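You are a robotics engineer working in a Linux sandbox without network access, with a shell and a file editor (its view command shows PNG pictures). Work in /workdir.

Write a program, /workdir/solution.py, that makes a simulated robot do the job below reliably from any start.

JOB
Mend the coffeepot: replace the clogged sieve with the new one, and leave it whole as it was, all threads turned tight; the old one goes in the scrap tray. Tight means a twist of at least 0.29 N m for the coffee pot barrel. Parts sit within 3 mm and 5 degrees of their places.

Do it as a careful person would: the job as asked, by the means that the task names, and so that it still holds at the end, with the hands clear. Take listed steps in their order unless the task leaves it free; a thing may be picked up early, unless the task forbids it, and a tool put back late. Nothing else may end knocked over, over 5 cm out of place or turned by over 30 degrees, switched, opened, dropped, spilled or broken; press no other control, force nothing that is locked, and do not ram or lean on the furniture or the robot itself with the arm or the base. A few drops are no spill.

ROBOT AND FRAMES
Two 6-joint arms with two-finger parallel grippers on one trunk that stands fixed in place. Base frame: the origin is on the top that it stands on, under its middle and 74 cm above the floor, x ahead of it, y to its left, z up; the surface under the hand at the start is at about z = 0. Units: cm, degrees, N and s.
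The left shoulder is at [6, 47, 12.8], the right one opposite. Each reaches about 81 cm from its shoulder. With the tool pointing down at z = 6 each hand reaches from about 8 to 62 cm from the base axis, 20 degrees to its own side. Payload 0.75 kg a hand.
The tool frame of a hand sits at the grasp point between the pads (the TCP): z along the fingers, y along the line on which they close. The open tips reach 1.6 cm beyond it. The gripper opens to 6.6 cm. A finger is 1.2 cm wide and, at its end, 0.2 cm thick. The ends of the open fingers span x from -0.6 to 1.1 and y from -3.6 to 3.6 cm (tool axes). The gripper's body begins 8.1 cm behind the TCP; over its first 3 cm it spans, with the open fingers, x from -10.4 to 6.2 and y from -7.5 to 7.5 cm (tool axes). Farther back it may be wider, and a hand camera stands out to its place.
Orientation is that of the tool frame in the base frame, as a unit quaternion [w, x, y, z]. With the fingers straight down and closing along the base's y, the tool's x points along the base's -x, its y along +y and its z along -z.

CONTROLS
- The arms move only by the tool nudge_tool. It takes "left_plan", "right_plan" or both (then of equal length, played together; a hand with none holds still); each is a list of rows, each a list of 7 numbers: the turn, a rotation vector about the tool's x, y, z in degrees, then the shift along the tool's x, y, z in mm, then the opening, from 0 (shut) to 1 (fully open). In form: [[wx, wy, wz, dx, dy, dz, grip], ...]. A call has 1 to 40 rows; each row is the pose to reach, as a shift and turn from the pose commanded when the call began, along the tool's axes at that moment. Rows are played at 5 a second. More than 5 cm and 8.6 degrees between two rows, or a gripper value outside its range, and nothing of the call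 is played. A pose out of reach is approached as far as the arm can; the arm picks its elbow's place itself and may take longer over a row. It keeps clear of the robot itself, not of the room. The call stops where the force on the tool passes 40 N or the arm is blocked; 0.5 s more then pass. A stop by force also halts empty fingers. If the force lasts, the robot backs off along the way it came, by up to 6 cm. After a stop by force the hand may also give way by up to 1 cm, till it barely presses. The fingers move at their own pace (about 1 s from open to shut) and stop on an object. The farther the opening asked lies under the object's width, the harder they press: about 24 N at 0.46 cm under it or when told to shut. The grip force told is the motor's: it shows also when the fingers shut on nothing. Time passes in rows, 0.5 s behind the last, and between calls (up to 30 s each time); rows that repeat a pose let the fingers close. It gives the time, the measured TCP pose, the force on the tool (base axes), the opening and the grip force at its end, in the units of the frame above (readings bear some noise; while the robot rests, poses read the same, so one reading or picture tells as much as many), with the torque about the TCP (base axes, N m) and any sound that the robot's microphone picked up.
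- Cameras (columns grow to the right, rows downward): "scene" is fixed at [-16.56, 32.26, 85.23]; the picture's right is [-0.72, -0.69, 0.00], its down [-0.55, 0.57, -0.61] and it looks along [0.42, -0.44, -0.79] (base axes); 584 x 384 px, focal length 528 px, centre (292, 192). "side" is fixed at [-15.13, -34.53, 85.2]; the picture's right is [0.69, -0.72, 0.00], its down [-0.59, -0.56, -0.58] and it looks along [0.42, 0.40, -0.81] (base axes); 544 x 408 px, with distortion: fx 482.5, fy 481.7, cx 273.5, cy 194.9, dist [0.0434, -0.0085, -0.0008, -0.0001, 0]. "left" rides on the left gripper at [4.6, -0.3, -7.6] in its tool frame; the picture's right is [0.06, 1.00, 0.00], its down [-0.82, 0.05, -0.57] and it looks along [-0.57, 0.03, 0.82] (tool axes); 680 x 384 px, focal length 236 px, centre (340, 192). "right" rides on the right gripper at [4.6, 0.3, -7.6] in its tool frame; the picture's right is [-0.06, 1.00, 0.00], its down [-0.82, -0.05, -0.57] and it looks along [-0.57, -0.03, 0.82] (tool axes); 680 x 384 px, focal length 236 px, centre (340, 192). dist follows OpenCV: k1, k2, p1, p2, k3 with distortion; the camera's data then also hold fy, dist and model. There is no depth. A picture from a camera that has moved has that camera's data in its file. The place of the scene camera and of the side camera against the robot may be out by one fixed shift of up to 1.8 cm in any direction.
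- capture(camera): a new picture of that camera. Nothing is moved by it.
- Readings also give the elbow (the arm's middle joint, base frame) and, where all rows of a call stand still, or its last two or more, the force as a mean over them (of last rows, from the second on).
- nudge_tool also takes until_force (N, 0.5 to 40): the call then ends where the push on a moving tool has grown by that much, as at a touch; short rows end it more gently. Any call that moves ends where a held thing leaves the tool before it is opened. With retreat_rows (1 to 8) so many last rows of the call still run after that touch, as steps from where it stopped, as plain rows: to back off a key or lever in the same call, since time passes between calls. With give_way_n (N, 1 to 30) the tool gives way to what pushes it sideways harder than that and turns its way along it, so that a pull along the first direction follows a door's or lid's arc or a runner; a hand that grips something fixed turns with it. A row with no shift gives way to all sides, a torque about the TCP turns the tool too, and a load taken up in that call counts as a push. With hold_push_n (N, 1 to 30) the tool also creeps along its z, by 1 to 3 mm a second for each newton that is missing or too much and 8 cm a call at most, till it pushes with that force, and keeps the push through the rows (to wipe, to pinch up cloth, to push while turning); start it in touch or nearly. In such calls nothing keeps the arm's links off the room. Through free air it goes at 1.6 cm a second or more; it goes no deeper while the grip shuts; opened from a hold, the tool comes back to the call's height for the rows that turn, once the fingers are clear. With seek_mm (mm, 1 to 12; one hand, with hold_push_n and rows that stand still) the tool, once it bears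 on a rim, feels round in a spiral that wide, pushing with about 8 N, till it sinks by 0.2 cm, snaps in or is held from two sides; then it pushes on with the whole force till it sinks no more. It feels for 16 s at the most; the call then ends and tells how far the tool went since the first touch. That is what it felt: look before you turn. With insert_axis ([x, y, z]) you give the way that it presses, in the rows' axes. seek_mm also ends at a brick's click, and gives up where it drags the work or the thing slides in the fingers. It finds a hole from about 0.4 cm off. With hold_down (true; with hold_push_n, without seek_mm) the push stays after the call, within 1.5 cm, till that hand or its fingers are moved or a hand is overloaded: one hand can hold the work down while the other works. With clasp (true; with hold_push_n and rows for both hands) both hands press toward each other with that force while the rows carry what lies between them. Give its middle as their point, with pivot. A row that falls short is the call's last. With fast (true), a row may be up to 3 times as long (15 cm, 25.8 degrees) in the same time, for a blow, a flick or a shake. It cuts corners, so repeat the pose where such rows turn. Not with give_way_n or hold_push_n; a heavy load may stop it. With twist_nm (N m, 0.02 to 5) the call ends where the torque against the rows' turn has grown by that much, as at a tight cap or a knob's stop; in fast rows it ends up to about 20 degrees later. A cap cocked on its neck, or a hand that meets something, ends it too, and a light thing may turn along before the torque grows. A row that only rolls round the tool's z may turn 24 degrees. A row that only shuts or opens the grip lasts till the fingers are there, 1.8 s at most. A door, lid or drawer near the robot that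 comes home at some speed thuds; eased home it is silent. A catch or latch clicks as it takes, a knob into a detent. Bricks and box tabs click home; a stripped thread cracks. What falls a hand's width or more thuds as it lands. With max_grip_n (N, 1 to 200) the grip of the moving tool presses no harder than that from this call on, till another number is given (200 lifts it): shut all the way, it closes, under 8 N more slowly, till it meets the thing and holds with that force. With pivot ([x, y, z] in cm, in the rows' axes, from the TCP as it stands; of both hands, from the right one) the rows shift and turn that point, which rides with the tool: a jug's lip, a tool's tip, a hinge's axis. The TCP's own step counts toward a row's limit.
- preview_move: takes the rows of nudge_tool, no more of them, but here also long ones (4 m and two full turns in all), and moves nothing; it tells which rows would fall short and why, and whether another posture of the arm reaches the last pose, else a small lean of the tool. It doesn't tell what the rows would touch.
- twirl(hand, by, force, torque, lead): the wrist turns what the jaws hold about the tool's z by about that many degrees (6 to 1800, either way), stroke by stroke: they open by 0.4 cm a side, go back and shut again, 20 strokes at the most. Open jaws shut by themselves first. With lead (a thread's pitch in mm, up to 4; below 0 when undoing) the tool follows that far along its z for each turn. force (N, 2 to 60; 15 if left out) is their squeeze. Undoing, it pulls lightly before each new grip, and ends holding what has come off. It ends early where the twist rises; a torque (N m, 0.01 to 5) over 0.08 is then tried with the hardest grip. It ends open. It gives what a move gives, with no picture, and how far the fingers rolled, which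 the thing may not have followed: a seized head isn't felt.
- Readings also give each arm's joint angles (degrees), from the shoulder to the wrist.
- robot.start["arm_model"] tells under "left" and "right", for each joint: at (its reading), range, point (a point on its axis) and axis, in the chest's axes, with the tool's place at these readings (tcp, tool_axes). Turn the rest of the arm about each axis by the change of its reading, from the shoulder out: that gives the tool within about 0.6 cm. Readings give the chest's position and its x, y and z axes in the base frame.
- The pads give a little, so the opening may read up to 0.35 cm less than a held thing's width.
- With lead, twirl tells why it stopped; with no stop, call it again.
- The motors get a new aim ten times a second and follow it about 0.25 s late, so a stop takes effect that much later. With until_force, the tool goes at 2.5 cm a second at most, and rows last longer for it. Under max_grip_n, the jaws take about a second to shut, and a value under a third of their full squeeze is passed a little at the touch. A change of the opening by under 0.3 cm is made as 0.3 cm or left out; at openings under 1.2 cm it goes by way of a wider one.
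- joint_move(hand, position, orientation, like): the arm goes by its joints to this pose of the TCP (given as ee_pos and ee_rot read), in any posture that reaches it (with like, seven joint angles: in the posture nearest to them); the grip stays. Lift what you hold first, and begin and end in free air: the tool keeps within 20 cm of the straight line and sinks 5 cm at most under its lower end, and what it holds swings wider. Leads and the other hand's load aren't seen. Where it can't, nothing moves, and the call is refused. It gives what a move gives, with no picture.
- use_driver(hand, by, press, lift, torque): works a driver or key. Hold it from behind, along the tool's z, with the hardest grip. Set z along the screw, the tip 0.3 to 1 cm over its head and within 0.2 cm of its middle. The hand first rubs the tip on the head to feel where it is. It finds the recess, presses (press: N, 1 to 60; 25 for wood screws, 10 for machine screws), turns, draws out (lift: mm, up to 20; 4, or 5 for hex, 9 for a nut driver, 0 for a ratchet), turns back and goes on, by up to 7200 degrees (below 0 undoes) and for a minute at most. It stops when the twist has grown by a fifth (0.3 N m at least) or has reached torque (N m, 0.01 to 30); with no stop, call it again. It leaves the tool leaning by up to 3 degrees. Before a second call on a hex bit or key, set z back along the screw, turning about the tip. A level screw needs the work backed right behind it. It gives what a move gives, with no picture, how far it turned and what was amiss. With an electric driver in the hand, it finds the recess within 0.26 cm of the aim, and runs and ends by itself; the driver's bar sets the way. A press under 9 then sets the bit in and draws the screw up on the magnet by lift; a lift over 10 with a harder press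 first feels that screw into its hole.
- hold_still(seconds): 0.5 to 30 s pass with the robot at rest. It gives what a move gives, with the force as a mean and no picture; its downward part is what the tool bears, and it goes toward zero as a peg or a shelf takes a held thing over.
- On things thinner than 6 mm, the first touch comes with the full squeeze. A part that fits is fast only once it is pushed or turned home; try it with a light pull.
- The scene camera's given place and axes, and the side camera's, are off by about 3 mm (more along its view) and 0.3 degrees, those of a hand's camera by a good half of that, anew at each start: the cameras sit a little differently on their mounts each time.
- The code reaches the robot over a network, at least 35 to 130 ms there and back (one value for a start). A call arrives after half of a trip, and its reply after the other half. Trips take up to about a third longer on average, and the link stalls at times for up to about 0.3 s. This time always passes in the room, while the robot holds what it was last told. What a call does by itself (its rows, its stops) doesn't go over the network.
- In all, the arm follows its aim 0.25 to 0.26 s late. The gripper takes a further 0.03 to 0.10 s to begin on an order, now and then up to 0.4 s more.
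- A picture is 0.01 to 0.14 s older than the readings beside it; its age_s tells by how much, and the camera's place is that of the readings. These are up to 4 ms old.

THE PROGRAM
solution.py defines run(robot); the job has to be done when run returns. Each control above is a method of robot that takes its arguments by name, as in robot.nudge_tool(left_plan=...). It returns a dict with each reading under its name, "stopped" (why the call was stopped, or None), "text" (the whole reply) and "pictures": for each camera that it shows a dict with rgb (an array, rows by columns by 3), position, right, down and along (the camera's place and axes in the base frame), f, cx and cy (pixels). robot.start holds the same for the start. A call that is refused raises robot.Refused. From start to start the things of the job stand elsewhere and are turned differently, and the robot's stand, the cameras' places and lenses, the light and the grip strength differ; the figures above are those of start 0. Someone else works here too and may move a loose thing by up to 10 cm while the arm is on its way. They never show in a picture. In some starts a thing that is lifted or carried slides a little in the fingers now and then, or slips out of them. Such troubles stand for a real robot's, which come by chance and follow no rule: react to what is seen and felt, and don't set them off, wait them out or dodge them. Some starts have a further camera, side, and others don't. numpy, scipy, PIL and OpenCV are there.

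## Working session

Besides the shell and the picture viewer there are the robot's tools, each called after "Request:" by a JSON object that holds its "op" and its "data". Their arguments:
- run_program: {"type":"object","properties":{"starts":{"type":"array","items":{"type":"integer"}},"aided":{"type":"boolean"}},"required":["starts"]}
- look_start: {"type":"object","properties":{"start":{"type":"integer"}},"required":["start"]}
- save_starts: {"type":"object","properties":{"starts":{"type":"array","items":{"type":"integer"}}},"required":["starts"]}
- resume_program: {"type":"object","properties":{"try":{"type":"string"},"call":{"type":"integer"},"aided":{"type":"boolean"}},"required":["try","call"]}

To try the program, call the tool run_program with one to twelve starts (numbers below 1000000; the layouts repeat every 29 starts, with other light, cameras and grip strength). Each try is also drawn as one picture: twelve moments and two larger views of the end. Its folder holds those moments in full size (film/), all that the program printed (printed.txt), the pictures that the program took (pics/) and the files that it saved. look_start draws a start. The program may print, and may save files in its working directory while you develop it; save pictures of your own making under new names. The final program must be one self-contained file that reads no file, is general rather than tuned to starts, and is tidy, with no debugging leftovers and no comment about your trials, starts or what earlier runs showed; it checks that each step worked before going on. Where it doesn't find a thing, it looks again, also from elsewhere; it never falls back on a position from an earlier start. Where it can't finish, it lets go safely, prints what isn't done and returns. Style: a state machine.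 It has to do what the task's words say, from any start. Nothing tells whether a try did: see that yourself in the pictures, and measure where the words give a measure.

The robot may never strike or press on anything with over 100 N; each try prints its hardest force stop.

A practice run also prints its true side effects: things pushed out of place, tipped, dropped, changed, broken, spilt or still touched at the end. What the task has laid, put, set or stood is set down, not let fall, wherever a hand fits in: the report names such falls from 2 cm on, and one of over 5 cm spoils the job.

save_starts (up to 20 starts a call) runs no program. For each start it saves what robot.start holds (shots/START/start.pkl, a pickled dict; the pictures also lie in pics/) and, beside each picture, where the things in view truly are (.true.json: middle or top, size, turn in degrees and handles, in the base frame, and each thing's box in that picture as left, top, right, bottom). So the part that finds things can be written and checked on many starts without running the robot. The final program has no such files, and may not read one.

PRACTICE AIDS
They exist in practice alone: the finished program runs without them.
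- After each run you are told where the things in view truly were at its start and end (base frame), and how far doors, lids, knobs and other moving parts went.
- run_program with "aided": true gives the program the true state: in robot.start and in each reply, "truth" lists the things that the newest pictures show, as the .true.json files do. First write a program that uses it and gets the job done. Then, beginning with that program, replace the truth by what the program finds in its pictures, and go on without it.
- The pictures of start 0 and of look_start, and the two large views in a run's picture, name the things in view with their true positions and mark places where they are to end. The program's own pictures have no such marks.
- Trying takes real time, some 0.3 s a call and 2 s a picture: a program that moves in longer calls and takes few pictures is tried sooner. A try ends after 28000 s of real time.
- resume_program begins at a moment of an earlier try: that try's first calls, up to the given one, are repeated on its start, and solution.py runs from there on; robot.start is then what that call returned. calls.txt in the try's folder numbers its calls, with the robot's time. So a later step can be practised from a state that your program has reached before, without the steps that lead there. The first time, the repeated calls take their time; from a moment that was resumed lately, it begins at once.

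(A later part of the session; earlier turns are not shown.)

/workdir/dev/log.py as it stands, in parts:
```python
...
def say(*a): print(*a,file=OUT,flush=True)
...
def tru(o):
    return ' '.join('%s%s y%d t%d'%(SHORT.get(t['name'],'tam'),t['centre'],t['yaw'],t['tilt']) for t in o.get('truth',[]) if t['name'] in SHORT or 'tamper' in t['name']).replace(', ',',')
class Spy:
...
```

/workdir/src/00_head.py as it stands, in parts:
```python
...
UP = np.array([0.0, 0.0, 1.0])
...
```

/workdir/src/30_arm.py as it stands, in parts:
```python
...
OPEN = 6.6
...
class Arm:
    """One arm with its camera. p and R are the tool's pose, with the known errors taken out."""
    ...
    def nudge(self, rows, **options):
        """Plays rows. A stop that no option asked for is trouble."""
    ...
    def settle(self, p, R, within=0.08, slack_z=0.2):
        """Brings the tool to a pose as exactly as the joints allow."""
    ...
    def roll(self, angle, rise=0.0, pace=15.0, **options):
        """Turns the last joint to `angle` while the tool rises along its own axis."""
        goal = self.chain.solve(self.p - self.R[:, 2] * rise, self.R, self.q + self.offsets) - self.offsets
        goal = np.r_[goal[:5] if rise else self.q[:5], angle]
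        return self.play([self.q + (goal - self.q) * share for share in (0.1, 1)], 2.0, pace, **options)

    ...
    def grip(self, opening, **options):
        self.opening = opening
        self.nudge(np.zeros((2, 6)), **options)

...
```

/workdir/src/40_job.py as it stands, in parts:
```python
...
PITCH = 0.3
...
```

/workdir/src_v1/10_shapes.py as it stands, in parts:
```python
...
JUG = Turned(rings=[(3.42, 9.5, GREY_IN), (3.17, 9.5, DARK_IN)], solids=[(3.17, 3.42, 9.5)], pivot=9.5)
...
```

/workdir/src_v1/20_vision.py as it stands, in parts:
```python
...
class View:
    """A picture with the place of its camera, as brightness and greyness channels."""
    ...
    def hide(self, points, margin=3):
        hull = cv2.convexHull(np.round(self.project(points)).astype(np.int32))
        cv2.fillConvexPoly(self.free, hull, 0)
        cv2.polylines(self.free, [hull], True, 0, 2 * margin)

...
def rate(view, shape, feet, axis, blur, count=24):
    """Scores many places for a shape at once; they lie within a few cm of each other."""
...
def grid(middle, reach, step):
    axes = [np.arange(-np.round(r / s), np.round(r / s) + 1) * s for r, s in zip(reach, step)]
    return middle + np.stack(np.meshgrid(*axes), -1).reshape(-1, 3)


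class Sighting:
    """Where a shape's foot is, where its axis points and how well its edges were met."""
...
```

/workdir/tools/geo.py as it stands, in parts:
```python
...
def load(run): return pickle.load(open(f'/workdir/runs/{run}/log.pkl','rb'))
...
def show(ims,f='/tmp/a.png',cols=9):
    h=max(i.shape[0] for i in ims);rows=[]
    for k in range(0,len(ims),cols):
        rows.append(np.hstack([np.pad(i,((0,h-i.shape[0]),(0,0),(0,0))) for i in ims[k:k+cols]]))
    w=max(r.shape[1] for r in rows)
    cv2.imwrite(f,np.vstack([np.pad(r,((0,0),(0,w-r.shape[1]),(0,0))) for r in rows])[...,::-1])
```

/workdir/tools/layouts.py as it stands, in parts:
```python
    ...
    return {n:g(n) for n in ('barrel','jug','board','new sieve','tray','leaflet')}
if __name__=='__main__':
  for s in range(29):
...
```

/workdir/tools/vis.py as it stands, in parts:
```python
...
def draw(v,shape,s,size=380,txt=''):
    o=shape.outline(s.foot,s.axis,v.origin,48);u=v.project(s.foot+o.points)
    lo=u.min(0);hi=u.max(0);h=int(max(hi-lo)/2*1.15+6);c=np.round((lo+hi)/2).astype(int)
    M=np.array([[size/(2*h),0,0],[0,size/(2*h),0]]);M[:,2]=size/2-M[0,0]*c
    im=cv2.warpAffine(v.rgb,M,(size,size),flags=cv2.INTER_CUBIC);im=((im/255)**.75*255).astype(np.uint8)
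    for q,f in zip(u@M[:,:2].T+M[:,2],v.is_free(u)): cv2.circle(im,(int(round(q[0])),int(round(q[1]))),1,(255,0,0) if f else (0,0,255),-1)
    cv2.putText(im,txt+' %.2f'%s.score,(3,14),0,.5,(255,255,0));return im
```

Request:
{"op": "run_program", "data": {"starts": [0], "aided": true}}

```text
start 0: the program ran to its end; ended at 261 s after 178 calls; force stops 0; side effects: pasado jug is still touched; pasado barrel is still touched; picture: runs/024_start0/film.png
truly, at the start (base frame, cm): coffee pot jug middle [28.5, 4.3, 4.8], turned -59.0 degrees; new sieve middle [32.5, 19.5, 2.1], turned 23.0 degrees; coffee pot lid middle [28.3, 4.5, 16.5], turned -59.0 degrees; coffee pot barrel middle [28.3, 4.5, 11.7], turned -59.0 degrees; pasado scrap top [18.8, -17.8, 0.4], turned -98.0 degrees; coffee pot leaflet middle [50.7, 1.4, 13.3], turned -88.0 degrees; coffee pot board middle [25.3, 28.9, 0.4], turned -107.0 degrees; scrap tray middle [18.8, -17.8, 0.9], turned -98.0 degrees; blue school t-shirt middle [45.0, 47.4, 3.2], its own corners (two of the hem, then the upper outer ends) [[37.1, 46.9, 0.1], [44.3, 47.8, 0.1], [50.0, 37.6, 0.1], [39.5, 55.1, 0.1]], the middle of its top edge [53.4, 45.2, 0.5], 20% lying open
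truly, at the end (base frame, cm): coffee pot jug middle [21.3, 1.1, 5.7], turned -83.0 degrees; new sieve middle [32.5, 19.5, 2.1], turned 23.0 degrees; coffee tamper middle [13.7, 16.2, 4.0], turned -93.0 degrees; coffee pot lid middle [24.0, 23.9, 3.1], turned -70.0 degrees; coffee pot barrel middle [21.1, -0.5, 13.1], turned -90.0 degrees; clogged sieve middle [21.1, 0.0, 10.7], turned -82.0 degrees; pasado scrap top [18.8, -17.8, 0.4], turned -98.0 degrees; scrap tray middle [18.8, -17.8, 0.9], turned -98.0 degrees; coffee pot leaflet middle [50.7, 1.4, 13.3], turned -88.0 degrees; coffee pot board middle [25.3, 28.9, 0.4], turned -107.0 degrees
FAILED Trouble('the left arm was stopped: stopped in row 14 (left hand): the held thing left the tool; the commanded pose is now the measured one')
```

```bash
cd /workdir && W=210 ./o 024 '1,/== hold_handle/d;/^Traceback/,$d' 'new lid tam'
```

```text
135 r go<travel 180s [22.37 -7.8  21.54] z [-0.1 32.1] q7 -40 F [-5.4 -8.1 -3. ] Tz 0.09 w 6.59 0.0   
137 PIC r jug[22.4,1.5,4.8] y-88 t0 bar[22.4,1.8,11.7] y-88 t0
    fit OPEN_POT [22.59  1.56 -0.47] ax [0.4 0.7] top [22.68  1.74 14.33] sc 0.48 d [ 0.58  0.12 -0.47] 3.0
138 r go<hold_handle 183s [ 23.12 -11.27  10.41] z [ 0.1 48.8] q7 -130 F [-0.3  2.3  4.1] Tz -0.09 w 6.59 0.1   
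139 r grip<hold_handle 184s [ 23.22 -11.29  10.32] z [ 0.6 48.9] q7 -131 F [3.6 1.  4.2] Tz 0.2 w 3.59 0.0   
140 r go<settle 186s [22.6  -8.7   8.57] z [-0.1 48.9] q7 -137 F [-4.7 -8.2  2.2] Tz 0.23 w 3.59 0.0   
142 PIC r jug[22.4,1.5,4.8] y-88 t0 bar[22.4,1.8,11.7] y-88 t0
    fit Handle [22.78  1.24 -0.94] ax [ 0. -0.] top [22.78  1.24 -0.94] sc 0.61 d [ 0.1  -0.5  -0.94] 1.2
143 r go<settle 189s [22.76 -5.78  5.34] z [ 0.3 48.7] q7 -147 F [-4.4 -7.7  1.9] Tz -0.03 w 3.59 0.0   
144 r grip<hold_handle 190s [22.79 -5.73  5.37] z [ 0.3 48.7] q7 -147 F [-2.1 -4.3  3.7] Tz -0.03 w 1.07 23.4   
   -> pot [22.68  1.74  0.  ] handle -90.0 tray [ 18.8 -18.2   0. ]
145 l go<travel 194s [22.99  1.71 22.21] z [-0.4  1. ] q7 -2 F [-4.2 13.2 -6.9] Tz 0.06 w 3.85 0.0   
146 l go<travel 194s [22.65  1.73 21.07] z [0.  0.5] q7 -2 F [  6.9 -16.4   5. ] Tz 0.01 w 3.85 0.0   
148 PIC l jug[22.4,1.6,4.8] y-88 t0 bar[22.4,1.8,11.7] y-88 t0 old[22.4,1.8,9.9] y-88 t0
    fit OPEN_POT [22.04  1.54 -0.29] ax [0.3 0.3] top [22.1   1.62 14.51] sc 0.78 d [-0.58 -0.12 -0.29] 3.0
    dq [ 0.01 -0.26  0.09  1.34 -0.55  1.94] -> [22.04  1.61 -0.24] [0.2 0.3]
== close_on ['left', 'barrel', '', '', ''] call 148
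149 l grip<close_on 197s [22.59  1.85 21.12] z [0.1 0.4] q7 -2 F [  6.4 -15.7   5.8] Tz 0.01 w 6.59 0.2   
150 l go<settle 198s [21.92  1.72 17.65] z [ 0.1 -0. ] q7 -2 F [  6.1 -13.8   4.5] Tz -0.02 w 6.59 0.0   
152 PIC l jug[22.4,1.6,4.8] y-88 t0 bar[22.4,1.9,11.7] y-88 t0 old[22.4,1.9,9.9] y-88 t0
    fit OPEN_POT [22.05  1.66 -0.16] ax [0.2 0.4] top [22.11  1.77 14.64] sc 0.65 d [ 0.01  0.08 -0.16] 1.0
153 l trim<settle 201s [21.95  1.77 16.94] z [ 0.1 -0.1] q7 -1 F [  4.5 -15.4   3.3] Tz 0.02 w 6.59 0.1   
154 l trim<settle 202s [22.08  1.81 16.91] z [ 0.1 -0.1] q7 -1 F [  3.8 -12.3   1.2] Tz 0.01 w 6.59 0.0   
155 l trim<close_on 203s [22.28  1.64 15.98] z [ 0.2 -1. ] q7 -2 F [  5.  -14.1   3.2] Tz -0.01 w 6.59 0.0   
156 l go<close_on 204s [22.28  1.9  14.37] z [ 0.1 -0.1] q7 -2 F [ 1.5 -1.1  4.4] Tz 0.07 w 6.59 0.1   
157 l trim<settle 206s [22.1   1.74 13.69] z [-0.   0.2] q7 -2 F [0.2 2.6 3. ] Tz 0.0 w 6.59 0.0   
158 l grip<close_on 207s [22.13  1.75 13.6 ] z [0.1 0.4] q7 -2 F [-3.2 11.2  0. ] Tz -0.05 w 5.88 23.2   
159 l roll<unscrew_barrel 211s [21.88  1.81 13.8 ] z [-0.1  0.8] q7 155 F [-0.9  1.8 -8.6] Tz -0.1 w 5.88 23.9   
160 l grip<regrip_barrel 212s [21.95  1.81 13.88] z [0.1 0.8] q7 156 F [ 0.9 -2.6 -4.1] Tz -0.02 w 6.59 0.1   
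161 l roll<regrip_barrel 217s [22.02  1.64 14.25] z [0.3 0. ] q7 -155 F [ 1.4 -5.4 -2. ] Tz 0.01 w 6.59 0.0   
162 l trim<settle 218s [22.02  1.61 13.71] z [ 0.1 -0.3] q7 -155 F [  3.8 -12.9   1.8] Tz -0.02 w 6.59 0.0   
163 l trim<settle 219s [22.2   1.73 13.6 ] z [ 0.  -0.3] q7 -155 F [  4.6 -12.9   3.2] Tz 0.02 w 6.59 0.2   
164 l grip<regrip_barrel 220s [22.15  1.74 13.59] z [-0.1 -0.3] q7 -155 F [ 3.2 -8.2  1.1] Tz 0.01 w 5.88 23.5   
165 l roll<unscrew_barrel 229s [22.02  1.65 13.9 ] z [-0.1 -0.5] q7 155 F [ 1.1 -5.2 -5.1] Tz -0.06 w 5.88 24.3   
166 l grip<regrip_barrel 230s [22.15  1.73 13.96] z [-0.  -0.4] q7 155 F [-0.6  0.9 -5.2] Tz -0.03 w 6.59 0.1   
167 l roll<regrip_barrel 235s [22.29  1.68 14.39] z [ 0.2 -0.8] q7 -155 F [ 2.3 -6.9  0.1] Tz -0.01 w 6.59 0.0   
168 l trim<settle 236s [22.12  1.91 13.88] z [-0.1 -0.3] q7 -155 F [  5.9 -13.3   2.2] Tz 0.0 w 6.59 0.2   
169 l trim<settle 236s [21.96  1.78 13.88] z [ 0.1 -0.5] q7 -155 F [ 3.4 -7.  -0.3] Tz -0.03 w 6.59 0.1   
170 l trim<settle 237s [21.99  1.74 13.9 ] z [ 0.2 -0.6] q7 -155 F [ 2.1 -6.1 -1.6] Tz 0.0 w 6.59 0.1   
171 l grip<regrip_barrel 239s [22.09  1.75 13.92] z [ 0.2 -0.7] q7 -154 F [ 0.2 -4.4 -0.5] Tz 0.05 w 5.85 23.7   
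172 l roll<unscrew_barrel 247s [22.15  1.72 14.42] z [ 0.2 -0.9] q7 155 F [ 0.1 -1.3 -3.8] Tz 0.0 w 5.85 24.2   
173 l grip<regrip_barrel 248s [22.19  1.65 14.51] z [ 0.3 -1.1] q7 155 F [-1.9  2.3 -5.2] Tz 0.01 w 6.59 0.1   
174 l roll<regrip_barrel 253s [22.23  1.56 14.82] z [ 0.4 -1.4] q7 -154 F [-1.3  3.  -4.5] Tz 0.01 w 6.59 0.2   
175 l trim<settle 254s [22.19  1.7  14.1 ] z [ 0.4 -1.3] q7 -155 F [  4.3 -10.9   1.7] Tz 0.05 w 6.59 0.1   
176 l trim<settle 255s [22.11  1.82 14.09] z [ 0.1 -0.9] q7 -155 F [ 1.7 -5.9 -1.4] Tz 0.02 w 6.59 0.1   
177 l grip<regrip_barrel 257s [21.96  1.85 14.11] z [-0.  -0.8] q7 -155 F [ 2.3 -8.8 -0.6] Tz 0.04 w 5.85 24.1   
178 l roll<unscrew_barrel 261s [22.93  2.38 14.73] z [ 0.8 -0.8] q7 -53 F [-0.9  7.4 -2.7] Tz 0.03 w 0.0 18.8  stopped in row 14 (left hand): the held thing left the tool; the commanded pose is now the measured
```

View /workdir/runs/024_start0/film.png

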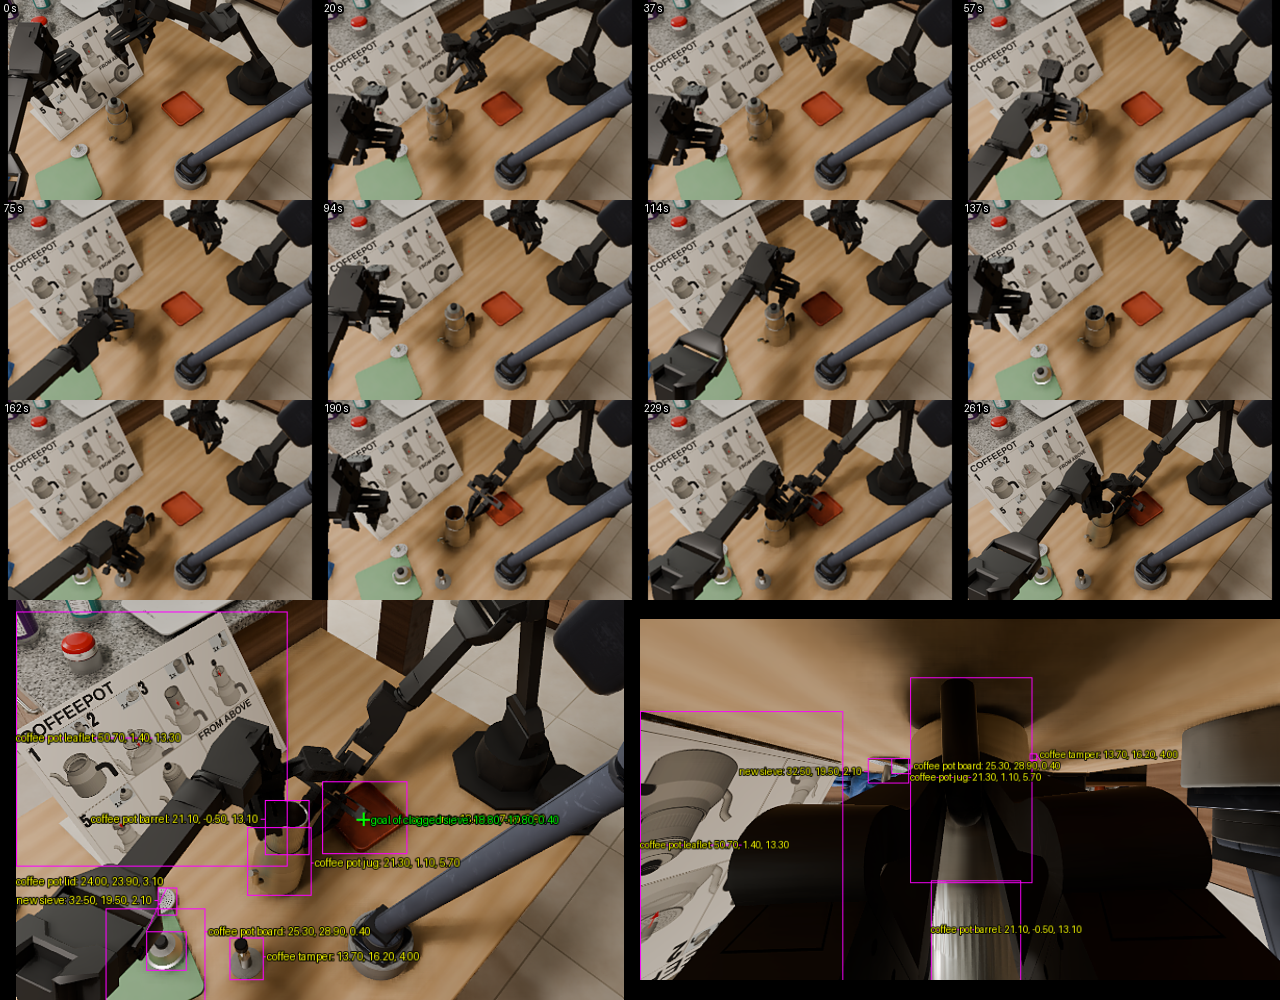

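```bash
cd /workdir && cat > dev/e10.py <<'E'
def run(robot):
    r=Spy(robot);L=Arm(r,'left');R=Arm(r,'right');L.arms=R.arms=[L,R];L.opening=0;R.opening=0
    def pic():
        for c in('left','scene'):
            o=r.capture(camera=c)
        say('   ',tru(o),'right',R.p,R.force)
    try:
        pic()
        for k in range(10):
            L.nudge([[0,0,-8,0,0,0],[0,0,-16,0,0,0]]);pic()
    except Exception as e: say(repr(e));pic()
E
./mk log e10; sed -n '170,180p' runs/024_start0/calls.txt | cut -c1-200
```

```text
170 237.3 s nudge_tool
171 239.0 s nudge_tool
172 247.4 s nudge_tool
173 248.4 s nudge_tool
174 253.2 s nudge_tool
175 254.4 s nudge_tool
176 255.3 s nudge_tool
177 257.0 s nudge_tool
178 260.6 s nudge_tool
```

Request:
{"op": "resume_program", "data": {"try": "024_start0", "call": 177, "aided": true}}

```text
start 0: the program ran to its end; ended at 269 s after 32 calls; force stops 0; side effects: pasado barrel is still touched; pasado jug is still touched; picture: runs/025_start0/film.png
truly, at the start (base frame, cm): coffee pot jug middle [28.5, 4.3, 4.8], turned -59.0 degrees; new sieve middle [32.5, 19.5, 2.1], turned 23.0 degrees; coffee pot lid middle [28.3, 4.5, 16.5], turned -59.0 degrees; coffee pot barrel middle [28.3, 4.5, 11.7], turned -59.0 degrees; pasado scrap top [18.8, -17.8, 0.4], turned -98.0 degrees; coffee pot leaflet middle [50.7, 1.4, 13.3], turned -88.0 degrees; coffee pot board middle [25.3, 28.9, 0.4], turned -107.0 degrees; scrap tray middle [18.8, -17.8, 0.9], turned -98.0 degrees; blue school t-shirt middle [45.0, 47.4, 3.2], its own corners (two of the hem, then the upper outer ends) [[37.1, 46.9, 0.1], [44.3, 47.8, 0.1], [50.0, 37.6, 0.1], [39.5, 55.1, 0.1]], the middle of its top edge [53.4, 45.2, 0.5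], 20% lying open
truly, at the end (base frame, cm): coffee pot jug middle [22.4, 1.2, 5.0], turned -87.0 degrees; new sieve middle [32.5, 19.5, 2.1], turned 23.0 degrees; coffee tamper middle [13.7, 16.2, 4.0], turned -93.0 degrees; coffee pot lid middle [24.0, 23.9, 3.1], turned -70.0 degrees; coffee pot barrel middle [22.8, 1.0, 12.6], turned 30.0 degrees; clogged sieve middle [22.6, 1.2, 10.1], turned -87.0 degrees; pasado scrap top [18.8, -17.8, 0.4], turned -98.0 degrees; scrap tray middle [18.8, -17.8, 0.9], turned -98.0 degrees; coffee pot leaflet middle [50.7, 1.4, 13.3], turned -88.0 degrees; coffee pot board middle [25.3, 28.9, 0.4], turned -107.0 degrees
```

```bash
cd /workdir && W=210 ./o 025 '' 'new lid tam'; ls runs/025_start0/pics | head -30
```

```text
    jug[22.1,1.6,4.8] y-86 t1 bar[22.2,1.9,12.3] y-102 t1 old[22.2,1.9,9.9] y-86 t1 right [23.2  -5.54  5.49] [-0.3 -0.5  0.9]
3 l <module><_run_code 258s [22.1   2.07 13.95] z [0.9 0.2] q7 -142 F [ 0.8 -7.4  0.2] Tz -0.76 w 5.85 24.3   
    jug[21.9,1.5,4.8] y-83 t1 bar[22.0,1.8,12.4] y-90 t1 old[21.9,1.8,9.9] y-83 t1 right [23.36 -5.59  5.51] [1.8 0.2 0.6]
6 l <module><_run_code 259s [22.15  2.06 13.98] z [0.9 0.2] q7 -125 F [ 2.6 -7.4  0.6] Tz -0.49 w 5.81 23.5   
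    jug[21.2,1.6,4.9] y-79 t2 bar[21.4,2.0,12.4] y-87 t2 old[21.3,1.9,10.0] y-79 t2 right [23.14 -5.44  5.59] [-1.1  1.3  0.6]
9 l <module><_run_code 261s [22.56  2.27 14.01] z [1.2 0.4] q7 -107 F [0.3 3.1 1. ] Tz -0.05 w 5.44 23.5   
    jug[20.8,1.5,4.9] y-77 t2 bar[21.0,1.9,12.5] y-83 t2 old[20.9,1.9,10.0] y-77 t2 right [23.04 -5.44  5.55] [-1.2 -0.1  1.4]
12 l <module><_run_code 262s [22.68  2.5  14.02] z [1.1 1. ] q7 -92 F [ 0.9  3.9 -0.7] Tz -0.09 w 5.44 24.0   
    jug[20.9,1.5,4.9] y-78 t3 bar[21.2,1.8,12.5] y-67 t2 old[21.1,1.8,10.0] y-78 t3 right [23.06 -5.5   5.49] [-0.6 -2.5  0.1]
15 l <module><_run_code 263s [22.72  2.6  14.09] z [1.2 1.2] q7 -76 F [1.5 0.5 1.4] Tz -0.16 w 5.44 24.0   
    jug[21.2,1.4,4.9] y-79 t2 bar[21.4,1.5,12.5] y-51 t1 old[21.4,1.6,10.0] y-79 t2 right [23.27 -5.65  5.41] [ 1.1 -4.4  1. ]
18 l <module><_run_code 265s [22.71  2.62 14.12] z [1.1 1.1] q7 -60 F [1.5 2.5 2.8] Tz -0.14 w 5.44 23.7   
    jug[21.6,1.3,4.9] y-81 t3 bar[21.7,1.3,12.5] y-35 t2 old[21.7,1.4,10.0] y-81 t3 right [23.36 -5.77  5.29] [ 0.4 -5.8  1. ]
21 l <module><_run_code 266s [22.72  2.62 14.14] z [1.2 1.1] q7 -44 F [ 2.9 -1.1  2.7] Tz -0.07 w 5.44 24.0   
    jug[21.9,1.3,5.0] y-83 t3 bar[22.1,1.1,12.6] y-19 t3 old[22.1,1.3,10.1] y-84 t3 right [23.39 -5.82  5.23] [-0.5 -6.2  2.4]
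24 l <module><_run_code 267s [22.69  2.61 14.17] z [1.2 1. ] q7 -28 F [0.7 2.2 1.9] Tz -0.06 w 5.44 23.4   
    jug[22.2,1.3,5.0] y-85 t4 bar[22.4,1.0,12.6] y-2 t4 old[22.4,1.3,10.1] y-85 t4 right [23.42 -5.85  5.2 ] [ 0.4 -6.2  0.4]
27 l <module><_run_code 268s [22.53  2.56 14.21] z [0.9 0.8] q7 -11 F [ 1.2 -3.8  4.4] Tz -0.03 w 5.4 23.3   
    jug[22.4,1.2,5.0] y-86 t4 bar[22.6,1.0,12.6] y14 t5 old[22.5,1.2,10.1] y-86 t4 right [23.48 -5.85  5.18] [ 0.8 -6.4  1.1]
30 l <module><_run_code 269s [22.39  2.43 14.24] z [0.7 0.5] q7 4 F [-0.5 -2.3  5.4] Tz -0.06 w 5.4 23.4   
    jug[22.4,1.2,5.0] y-87 t4 bar[22.8,1.0,12.6] y30 t6 old[22.6,1.2,10.1] y-87 t4 right [23.51 -5.86  5.18] [ 0.  -5.8  1.3]
210_left.json
210_left.png
211_scene.json
211_scene.png
213_left.json
213_left.png
214_scene.json
214_scene.png
216_left.json
216_left.png
217_scene.json
217_scene.png
219_left.json
219_left.png
220_scene.json
220_scene.png
222_left.json
222_left.png
223_scene.json
223_scene.png
225_left.json
225_left.png
226_scene.json
226_scene.png
228_left.json
228_left.png
229_scene.json
229_scene.png
231_left.json
231_left.png
```

```bash
cd /workdir && cat > dev/e10.py <<'E'
def run(robot):
    r=Spy(robot);L=Arm(r,'left');R=Arm(r,'right');L.arms=R.arms=[L,R];L.opening=0;R.opening=0
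    def pic():
        o=r.capture(camera='scene')
        say('        ',tru(o))
    try:
        pic()
        for a in (-60,30,60,80,100,120,140,155):
            L.roll(a,PITCH*(a-L.q[5])/360,8);pic()
        L.grip(OPEN);pic()
        for a in (100,50,0,-50,-100,-155):
            L.roll(a);pic()
    except Exception as e: say(repr(e));pic()
E
./mk log e10
```

```text
(no output)
```

Request:
{"op": "resume_program", "data": {"try": "024_start0", "call": 171, "aided": true}}

```text
start 0: the program ran to its end; ended at 263 s after 31 calls; force stops 0; side effects: pasado jug is still touched; picture: runs/026_start0/film.png
truly, at the start (base frame, cm): coffee pot jug middle [28.5, 4.3, 4.8], turned -59.0 degrees; new sieve middle [32.5, 19.5, 2.1], turned 23.0 degrees; coffee pot lid middle [28.3, 4.5, 16.5], turned -59.0 degrees; coffee pot barrel middle [28.3, 4.5, 11.7], turned -59.0 degrees; pasado scrap top [18.8, -17.8, 0.4], turned -98.0 degrees; coffee pot leaflet middle [50.7, 1.4, 13.3], turned -88.0 degrees; coffee pot board middle [25.3, 28.9, 0.4], turned -107.0 degrees; scrap tray middle [18.8, -17.8, 0.9], turned -98.0 degrees; blue school t-shirt middle [45.0, 47.4, 3.2], its own corners (two of the hem, then the upper outer ends) [[37.1, 46.9, 0.1], [44.3, 47.8, 0.1], [50.0, 37.6, 0.1], [39.5, 55.1, 0.1]], the middle of its top edge [53.4, 45.2, 0.5], 20% lying open
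truly, at the end (base frame, cm): coffee pot jug middle [22.3, 1.6, 4.8], turned -87.0 degrees; new sieve middle [32.5, 19.5, 2.1], turned 23.0 degrees; coffee tamper middle [13.7, 16.2, 4.0], turned -93.0 degrees; coffee pot lid middle [24.0, 23.9, 3.1], turned -70.0 degrees; coffee pot barrel middle [22.3, 1.9, 12.3], turned -50.0 degrees; pasado scrap top [18.8, -17.8, 0.4], turned -98.0 degrees; scrap tray middle [18.8, -17.8, 0.9], turned -98.0 degrees; coffee pot leaflet middle [50.7, 1.4, 13.3], turned -88.0 degrees; coffee pot board middle [25.3, 28.9, 0.4], turned -107.0 degrees
```

```bash
cd /workdir && W=170 ./o 026 's/<module><_run_code//' 'new lid tam old'
```

```text
         jug[22.2,1.7,4.8] y-88 t0 bar[22.2,1.9,12.1] y12 t0
2 l roll<<module> 242s [22.57  2.19 13.84] z [1.2 0.6] q7 -60 F [-1.2  1.2 -4.8] Tz -0.08 w 5.85 24.3   
         jug[22.4,1.6,4.8] y-88 t0 bar[22.3,1.9,12.2] y106 t0
4 l roll<<module> 245s [22.62  2.08 14.07] z [1.4 0.3] q7 30 F [ 1.1 -4.1 -7.4] Tz -0.08 w 5.85 23.8   
         jug[22.4,1.6,4.9] y-87 t2 bar[22.6,1.8,12.4] y-163 t2
6 l roll<<module> 247s [22.58  2.06 14.12] z [1.5 0.3] q7 60 F [ 2.7 -5.9 -4.9] Tz -0.11 w 5.85 24.0   
         jug[22.3,1.6,4.9] y-87 t2 bar[22.6,1.9,12.4] y-133 t2
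8 l roll<<module> 248s [22.52  2.1  14.14] z [1.3 0.3] q7 80 F [ 2.2 -5.2 -7.8] Tz -0.1 w 5.85 24.6   
         jug[22.3,1.6,4.9] y-87 t2 bar[22.5,1.9,12.4] y-113 t2
10 l roll<<module> 250s [22.48  2.09 14.14] z [1.2 0.3] q7 100 F [-0.1 -2.1 -9.1] Tz -0.05 w 5.85 24.3   
         jug[22.3,1.7,4.9] y-87 t1 bar[22.4,1.9,12.4] y-93 t1
12 l roll<<module> 251s [22.56  1.95 14.6 ] z [ 1.6 -0.2] q7 120 F [-0.1  0.6 -7. ] Tz 0.0 w 5.85 24.0   
         jug[22.3,1.6,4.8] y-87 t1 bar[22.5,1.8,12.9] y-72 t1
14 l roll<<module> 252s [22.62  1.99 14.8 ] z [ 1.6 -0.2] q7 140 F [ 2.4 -5.6 -3. ] Tz -0.01 w 5.85 23.8   
         jug[22.2,1.6,4.8] y-87 t1 bar[22.5,1.9,13.1] y-53 t2
16 l roll<<module> 253s [22.6   1.97 14.84] z [ 1.5 -0.3] q7 155 F [ 1.5 -4.8 -3.4] Tz -0.01 w 5.85 24.2   
         jug[22.2,1.6,4.8] y-87 t1 bar[22.5,1.9,13.1] y-37 t2
18 l grip<<module> 254s [22.62  1.98 14.9 ] z [ 1.5 -0.4] q7 156 F [ 0.5 -4.1 -3. ] Tz -0.02 w 6.59 0.0   
         jug[22.2,1.6,4.8] y-87 t1 bar[22.3,2.0,12.3] y-37 t1
20 l roll<<module> 256s [22.63  1.93 14.95] z [ 1.6 -0.6] q7 100 F [  3.  -10.7  -0.2] Tz 0.04 w 6.59 0.0   
         jug[22.2,1.6,4.8] y-87 t1 bar[22.3,1.9,12.3] y-39 t1
22 l roll<<module> 257s [22.65  1.87 15.01] z [ 1.7 -0.8] q7 50 F [ 2.  -6.5 -1.9] Tz -0.03 w 6.59 0.1   
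         jug[22.2,1.6,4.8] y-87 t1 bar[22.3,1.9,12.3] y-39 t1
24 l roll<<module> 259s [22.65  1.89 15.05] z [ 1.6 -0.9] q7 -0 F [ 0.1 -2.  -3.1] Tz 0.03 w 6.59 0.0   
         jug[22.2,1.6,4.8] y-87 t0 bar[22.3,1.9,12.3] y-39 t0
26 l roll<<module> 260s [22.6   1.86 15.05] z [ 1.6 -1. ] q7 -50 F [ 2.4 -5.9 -0.9] Tz 0.05 w 6.59 0.1   
         jug[22.3,1.6,4.8] y-87 t1 bar[22.3,1.9,12.3] y-45 t1
28 l roll<<module> 262s [22.68  1.93 15.1 ] z [ 1.7 -0.8] q7 -100 F [ 3.  -6.8 -0.3] Tz 0.03 w 6.59 0.1   
         jug[22.3,1.6,4.8] y-87 t0 bar[22.3,1.9,12.3] y-50 t0
30 l roll<<module> 263s [22.69  1.93 15.13] z [ 1.7 -0.9] q7 -155 F [-0.1 -1.2 -3.1] Tz 0.0 w 6.59 0.0   
         jug[22.3,1.6,4.8] y-87 t0 bar[22.3,1.9,12.3] y-50 t0
```

```bash
cd /workdir && cat > dev/e10.py <<'E'
def run(robot):
    r=Spy(robot);L=Arm(r,'left');R=Arm(r,'right');L.arms=R.arms=[L,R];L.opening=OPEN;R.opening=0
    def pic():
        o=r.capture(camera='scene')
        say('        ',tru(o))
    try:
        L.settle(L.p-UP*0.9,L.R,0.1,0.2)
        L.grip(0);pic()
        for a in (-150,-145,-135,-120,-100,-60,0,60,120,155):
            L.roll(a,0,8);pic()
        for a in (140,100,0,-100):
            L.roll(a,0,8);pic()
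        for a in (0,100,120,140,155):
            L.roll(a,0,8);pic()
    except Exception as e: say(repr(e));pic()
E
./mk log e10; tail -3 runs/026_start0/calls.txt
```

```text
200 261.7 s capture
201 263.1 s nudge_tool
202 263.2 s capture
```

Request:
{"op": "resume_program", "data": {"try": "026_start0", "call": 201, "aided": true}}

```text
start 0: the program ran to its end; ended at 302 s after 41 calls; force stops 0; side effects: pasado barrel is still touched; pasado jug is still touched; picture: runs/027_start0/film.png
truly, at the start (base frame, cm): coffee pot jug middle [28.5, 4.3, 4.8], turned -59.0 degrees; new sieve middle [32.5, 19.5, 2.1], turned 23.0 degrees; coffee pot lid middle [28.3, 4.5, 16.5], turned -59.0 degrees; coffee pot barrel middle [28.3, 4.5, 11.7], turned -59.0 degrees; pasado scrap top [18.8, -17.8, 0.4], turned -98.0 degrees; coffee pot leaflet middle [50.7, 1.4, 13.3], turned -88.0 degrees; coffee pot board middle [25.3, 28.9, 0.4], turned -107.0 degrees; scrap tray middle [18.8, -17.8, 0.9], turned -98.0 degrees; blue school t-shirt middle [45.0, 47.4, 3.2], its own corners (two of the hem, then the upper outer ends) [[37.1, 46.9, 0.1], [44.3, 47.8, 0.1], [50.0, 37.6, 0.1], [39.5, 55.1, 0.1]], the middle of its top edge [53.4, 45.2, 0.5], 20% lying open
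truly, at the end (base frame, cm): coffee pot jug middle [22.4, 1.6, 4.8], turned -88.0 degrees; new sieve middle [32.5, 19.5, 2.1], turned 23.0 degrees; coffee tamper middle [13.7, 16.2, 4.0], turned -93.0 degrees; coffee pot lid middle [24.0, 23.9, 3.1], turned -70.0 degrees; coffee pot barrel middle [22.6, 2.1, 12.7], turned -100.0 degrees; clogged sieve middle [22.4, 1.8, 9.9], turned -88.0 degrees; pasado scrap top [18.8, -17.8, 0.4], turned -98.0 degrees; scrap tray middle [18.8, -17.8, 0.9], turned -98.0 degrees; coffee pot leaflet middle [50.7, 1.4, 13.3], turned -88.0 degrees; coffee pot board middle [25.3, 28.9, 0.4], turned -107.0 degrees
```

```bash
cd /workdir && W=170 ./o 027 's/<module><_run_code//' 'new lid tam old' | paste - - | sed 's/  */ /g' | cut -c1-200
```

```text
1 l trim<settle 264s [22.68 1.91 14.33] z [ 1.8 -1.2] q7 -155 F [ 2.4 -10.1 2.4] Tz 0.03 w 6.59 0.1 	2 l grip<<module> 266s [22.7 1.92 14.31] z [ 1.9 -1.4] q7 -155 F [ 2.3 -7.6 0.3] Tz 0.0 w 5.85 23.9
 jug[22.3,1.6,4.8] y-87 t0 bar[22.3,1.9,12.3] y-51 t0	4 l roll<<module> 267s [22.73 1.96 14.31] z [ 2. -1.3] q7 -151 F [ 2.1 -3. -0.1] Tz -0.1 w 5.85 23.1 
 jug[22.3,1.7,4.8] y-87 t0 bar[22.3,2.0,12.3] y-46 t0	6 l roll<<module> 268s [22.77 2.02 14.31] z [ 2.1 -1.1] q7 -145 F [ 1. -2.2 -0.3] Tz -0.06 w 5.85 24.5 
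 jug[22.3,1.7,4.8] y-87 t0 bar[22.3,2.0,12.3] y-40 t0	8 l roll<<module> 269s [22.8 2.06 14.33] z [ 1.9 -1.1] q7 -135 F [ 1.9 -3. 0.9] Tz -0.08 w 5.85 23.7 
 jug[22.2,1.7,4.8] y-87 t0 bar[22.3,1.9,12.3] y-30 t1	10 l roll<<module> 270s [22.84 2.15 14.34] z [ 2. -1.] q7 -120 F [2. 0.5 0.1] Tz -0.06 w 5.85 23.9 
 jug[22.2,1.6,4.8] y-87 t0 bar[22.3,1.9,12.4] y-15 t2	12 l roll<<module> 271s [22.89 2.25 14.37] z [ 2. -0.8] q7 -100 F [ 2.9 -3.5 4.9] Tz -0.16 w 5.85 23.8 
 jug[22.3,1.6,4.8] y-87 t0 bar[22.4,1.9,12.4] y5 t2	14 l roll<<module> 273s [22.63 2.25 14.38] z [ 1.6 -0.8] q7 -59 F [ 2.6 -5.3 6.1] Tz -0.05 w 5.85 24.2 
 jug[22.3,1.6,4.8] y-87 t1 bar[22.3,1.7,12.4] y46 t1	16 l roll<<module> 276s [22.56 2.21 14.41] z [ 1.6 -0.9] q7 -0 F [ 0.5 -2.9 1.4] Tz -0.02 w 5.85 24.0 
 jug[22.4,1.5,4.8] y-87 t1 bar[22.5,1.7,12.4] y105 t2	18 l roll<<module> 278s [22.52 2.19 14.51] z [ 1.7 -1.1] q7 60 F [-0.5 1.7 -0.2] Tz -0.03 w 5.85 24.3 
 jug[22.4,1.6,4.8] y-87 t1 bar[22.7,1.9,12.5] y165 t5	20 l roll<<module> 280s [22.6 2.04 14.54] z [ 1.9 -1.5] q7 120 F [ 0.7 -4.1 0.9] Tz -0.02 w 5.85 24.1 
 jug[22.4,1.6,4.8] y-87 t1 bar[22.6,1.9,12.6] y-135 t8	22 l roll<<module> 282s [22.64 2.08 14.54] z [ 1.8 -1.4] q7 155 F [ 0.1 -1.7 -0.5] Tz 0.01 w 5.85 23.7 
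 jug[22.4,1.6,4.8] y-87 t1 bar[22.5,2.0,12.6] y-100 t9	24 l roll<<module> 283s [22.62 2.08 14.54] z [ 1.8 -1.4] q7 141 F [ 0.1 0. -1.8] Tz 0.07 w 5.85 24.2 
 jug[22.4,1.6,4.8] y-87 t1 bar[22.6,2.0,12.6] y-115 t8	26 l roll<<module> 285s [22.6 2.07 14.56] z [ 1.8 -1.5] q7 100 F [ 0.4 -1.4 0.3] Tz 0.03 w 5.85 23.7 
 jug[22.4,1.6,4.8] y-88 t1 bar[22.7,1.9,12.6] y-155 t7	28 l roll<<module> 288s [22.58 2.09 14.64] z [ 1.8 -1.4] q7 -0 F [-0.3 4. -2.6] Tz 0.0 w 5.85 24.2 
 jug[22.4,1.6,4.8] y-88 t1 bar[22.6,1.5,12.7] y105 t3	30 l roll<<module> 291s [22.61 2.08 14.68] z [ 1.8 -1.4] q7 -100 F [-1.4 4.3 -3.2] Tz 0.0 w 5.85 24.0 
 jug[22.4,1.6,4.8] y-88 t0 bar[22.3,1.7,12.7] y5 t6	32 l roll<<module> 295s [22.56 2.07 14.64] z [ 1.7 -1.6] q7 -1 F [ 0.1 -0.3 0.3] Tz -0.01 w 5.85 24.0 
 jug[22.4,1.6,4.8] y-88 t1 bar[22.6,1.5,12.7] y104 t3	34 l roll<<module> 298s [22.6 2.11 14.68] z [ 1.8 -1.5] q7 100 F [-0.2 0.4 -1.1] Tz -0.01 w 5.85 24.1 
 jug[22.4,1.6,4.8] y-88 t0 bar[22.7,2.0,12.7] y-155 t7	36 l roll<<module> 299s [22.63 2.12 14.69] z [ 1.9 -1.4] q7 120 F [ 1.9 -5.6 2.3] Tz -0.03 w 5.85 23.8 
 jug[22.4,1.6,4.8] y-88 t0 bar[22.7,2.0,12.7] y-135 t8	38 l roll<<module> 300s [22.65 2.1 14.65] z [ 1.9 -1.5] q7 140 F [ 2. -3.2 -0.1] Tz 0.0 w 5.85 24.2 
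 jug[22.4,1.6,4.8] y-88 t0 bar[22.6,2.1,12.7] y-115 t8	40 l roll<<module> 302s [22.63 2.11 14.65] z [ 1.9 -1.5] q7 155 F [ 0.8 -1.9 -1.2] Tz -0.01 w 5.85 24.2 
 jug[22.4,1.6,4.8] y-88 t0 bar[22.6,2.1,12.7] y-100 t8	
```

```bash
cd /workdir && cat > tools/lg.py <<'E'
from vis import *
def load_log(run):
    d=glob.glob(f'/workdir/runs/{run}*/log.pkl')[0];return {e['n']:e for e in pickle.load(open(d,'rb'))}
FINGER = np.array([[0.9, 0, 1.6], [-0.15, 0, 1.6], [-1.2, 0, -4.5], [2.0, 0, -4.5], [2.0, 3.2, -4.5], [-1.2, 7, -4.5]])
def view_at(e):
    v=View(dict(rgb=cv2.imdecode(e['rgb'],1),f=e['f'],cx=340,cy=192),e['origin'],e['axes'])
    for side in (-1, 1): v.hide(e['p'] + ((FINGER + [0, e['w'] / 2, 0]) * [1, side, 1]) @ e['R'].T)
    return v
def bright(rgb,g=.7): return ((rgb/255)**g*255).astype(np.uint8)
def fits(e,size=330):
    v=view_at(e);out=[]
    for name,foot,axis,k,rf,ra,sc,free in e['fits']:
        if name not in globals() or not isinstance(globals()[name],Turned): continue
        v.free=np.unpackbits(free)[:v.free.size].reshape(v.free.shape)
        out.append(draw(v,globals()[name],Sighting(rf,ra,sc),size,f"{e['n']} {name}"))
    return out
if __name__=='__main__':
    L=load_log(sys.argv[2]);ns=[int(a) for a in sys.argv[3:]]
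    if sys.argv[1]=='raw':
        ims=[]
        for n in ns:
            im=bright(view_at(L[n]).rgb).copy();cv2.putText(im,str(n),(5,20),0,.7,(255,255,0));ims.append(im)
        show(ims,2)
    else: show([im for n in ns or L for im in fits(L[n],330 if ns else 220)],4 if ns else 6)
E
./py tools/lg.py raw 023 165 168 174 139
```

```text
Traceback (most recent call last):
  File "/workdir/tools/lg.py", line 23, in <module>
    show(ims,2)
    ~~~~^^^^^^^
  File "/workdir/tools/geo.py", line 31, in show
    cv2.imwrite(f,np.vstack([np.pad(r,((0,0),(0,w-r.shape[1]),(0,0))) for r in rows])[...,::-1])
    ~~~~~~~~~~~^^^^^^^^^^^^^^^^^^^^^^^^^^^^^^^^^^^^^^^^^^^^^^^^^^^^^^^^^^^^^^^^^^^^^^^^^^^^^^^^^
cv2.error: OpenCV(4.12.0) :-1: error: (-5:Bad argument) in function 'imwrite'
> Overload resolution failed:
>  - Expected 'filename' to be a str or path-like object
>  - Expected 'filename' to be a str or path-like object
```

View /tmp/a.png

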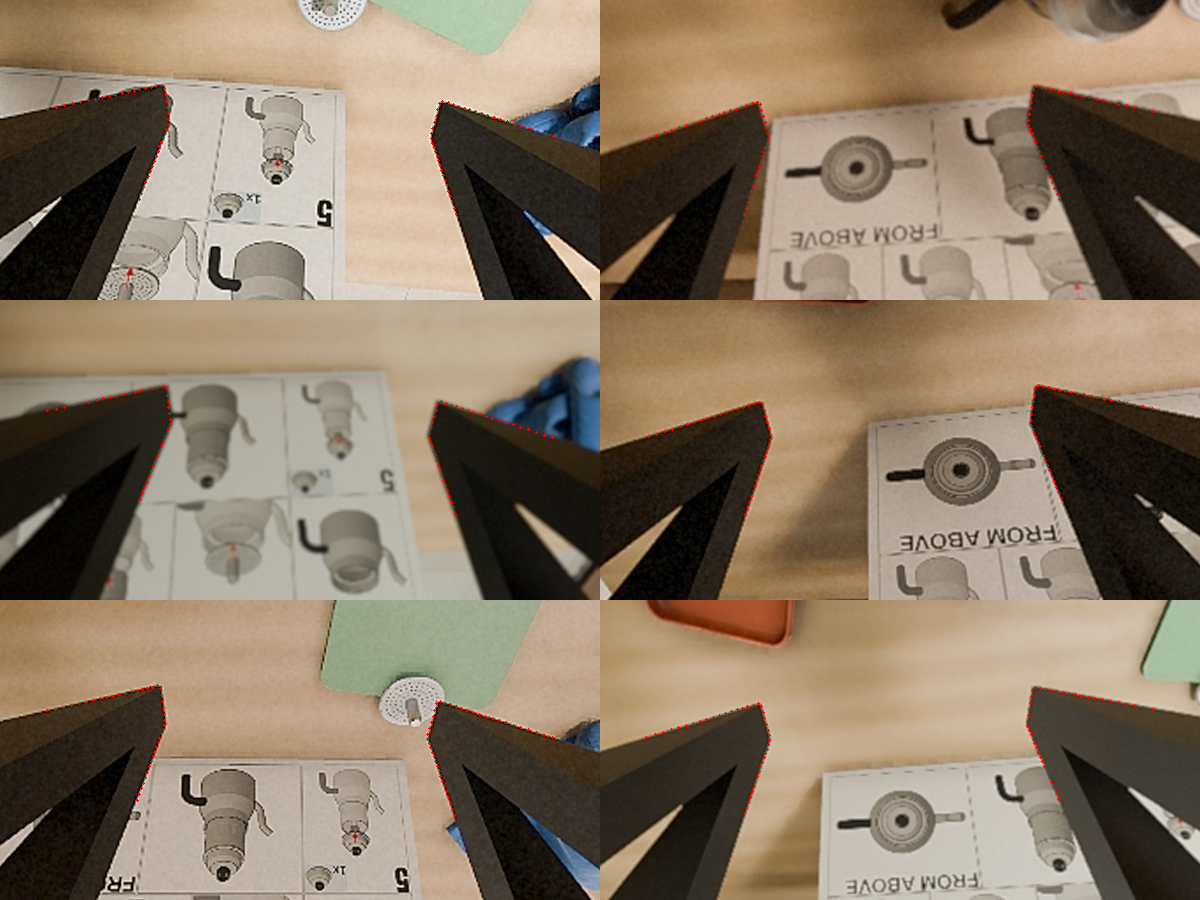

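```bash
cd /workdir && sed -i 's/show(ims,2)/show(ims,cols=2)/; s/,4 if ns else 6)/,cols=4 if ns else 6)/' tools/lg.py && ./py tools/lg.py raw 023 165 168 174 139
```

```text
(no output)
```

View /tmp/a.png

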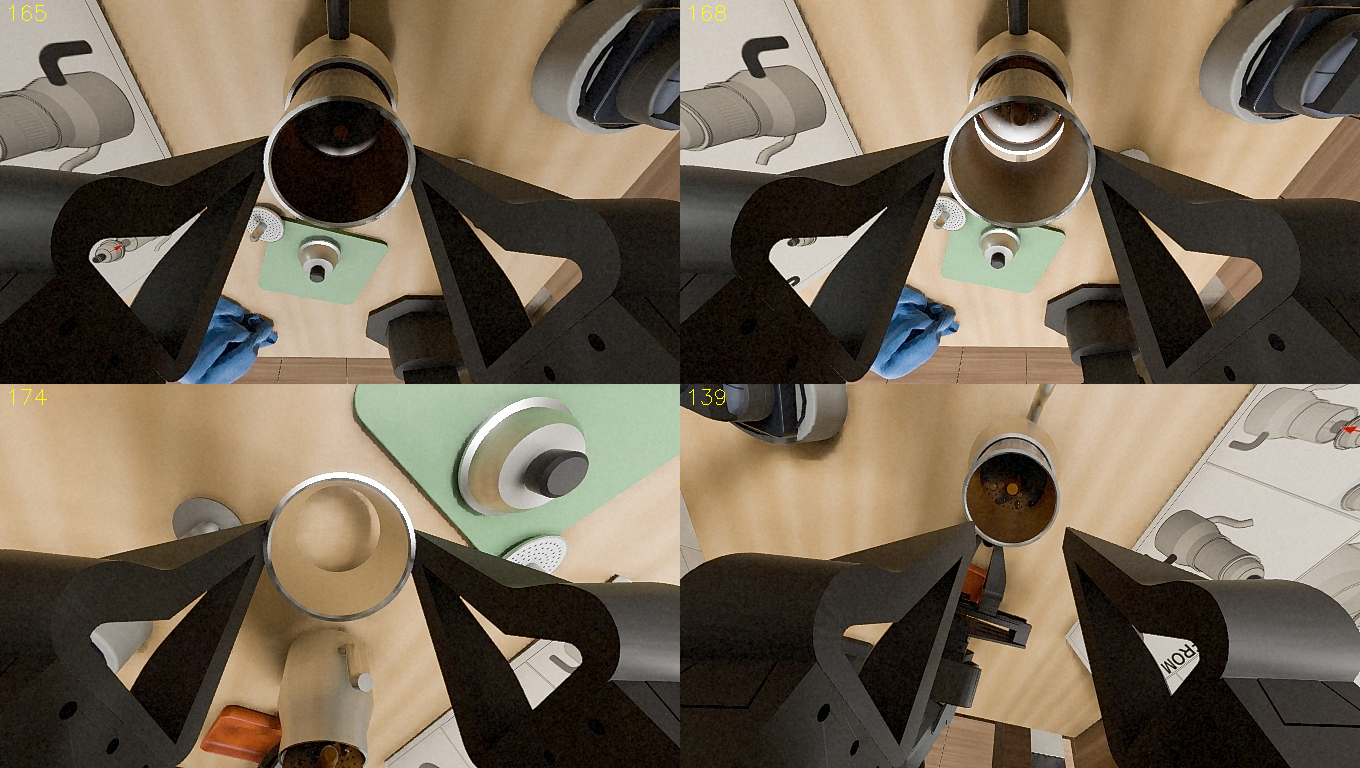

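```bash
cd /workdir && cat > /tmp/t.py <<'E'
from lg import *
L=load_log('023')
for n in (165,168):
    e=L[n];v=view_at(e);pot=np.array([22.1,2.2,0])
    print(n,e['p'])
    for z in (-1.5,-1,-.6,-.2,.2,.6,1,1.5,2,2.5,3):
        feet=grid(pot+UP*z,[.5,.5,0],[.05,.05,1]);s=rate(v,JUG,feet,UP,.6,64);print('  ',z,round(s.max(),2),feet[s.argmax()])
E
./py /tmp/t.py
```

```text
165 [22.12  2.32 15.99]
   -1.5 0.2 [21.85  2.6  -1.5 ]
   -1 0.33 [22.    2.45 -1.  ]
   -0.6 0.35 [22.05  2.45 -0.6 ]
   -0.2 0.39 [22.05  2.4  -0.2 ]
   0.2 0.34 [22.05  2.4   0.2 ]
   0.6 0.26 [22.05  2.35  0.6 ]
   1 0.18 [21.9   2.25  1.  ]
   1.5 0.17 [22.25  2.25  1.5 ]
   2 0.19 [22.25  2.2   2.  ]
   2.5 0.15 [22.15  2.15  2.5 ]
   3 0.12 [22.05  2.1   3.  ]
168 [22.09  2.39 17.88]
   -1.5 0.29 [22.3  2.6 -1.5]
   -1 0.54 [21.95  2.5  -1.  ]
   -0.6 0.65 [22.05  2.45 -0.6 ]
   -0.2 0.79 [22.05  2.4  -0.2 ]
   0.2 0.61 [22.05  2.3   0.2 ]
   0.6 0.29 [21.95  2.05  0.6 ]
   1 0.28 [22.05  2.35  1.  ]
   1.5 0.18 [21.65  1.8   1.5 ]
   2 0.12 [21.7   2.05  2.  ]
   2.5 0.17 [22.4   2.15  2.5 ]
   3 0.15 [22.15  2.15  3.  ]
```

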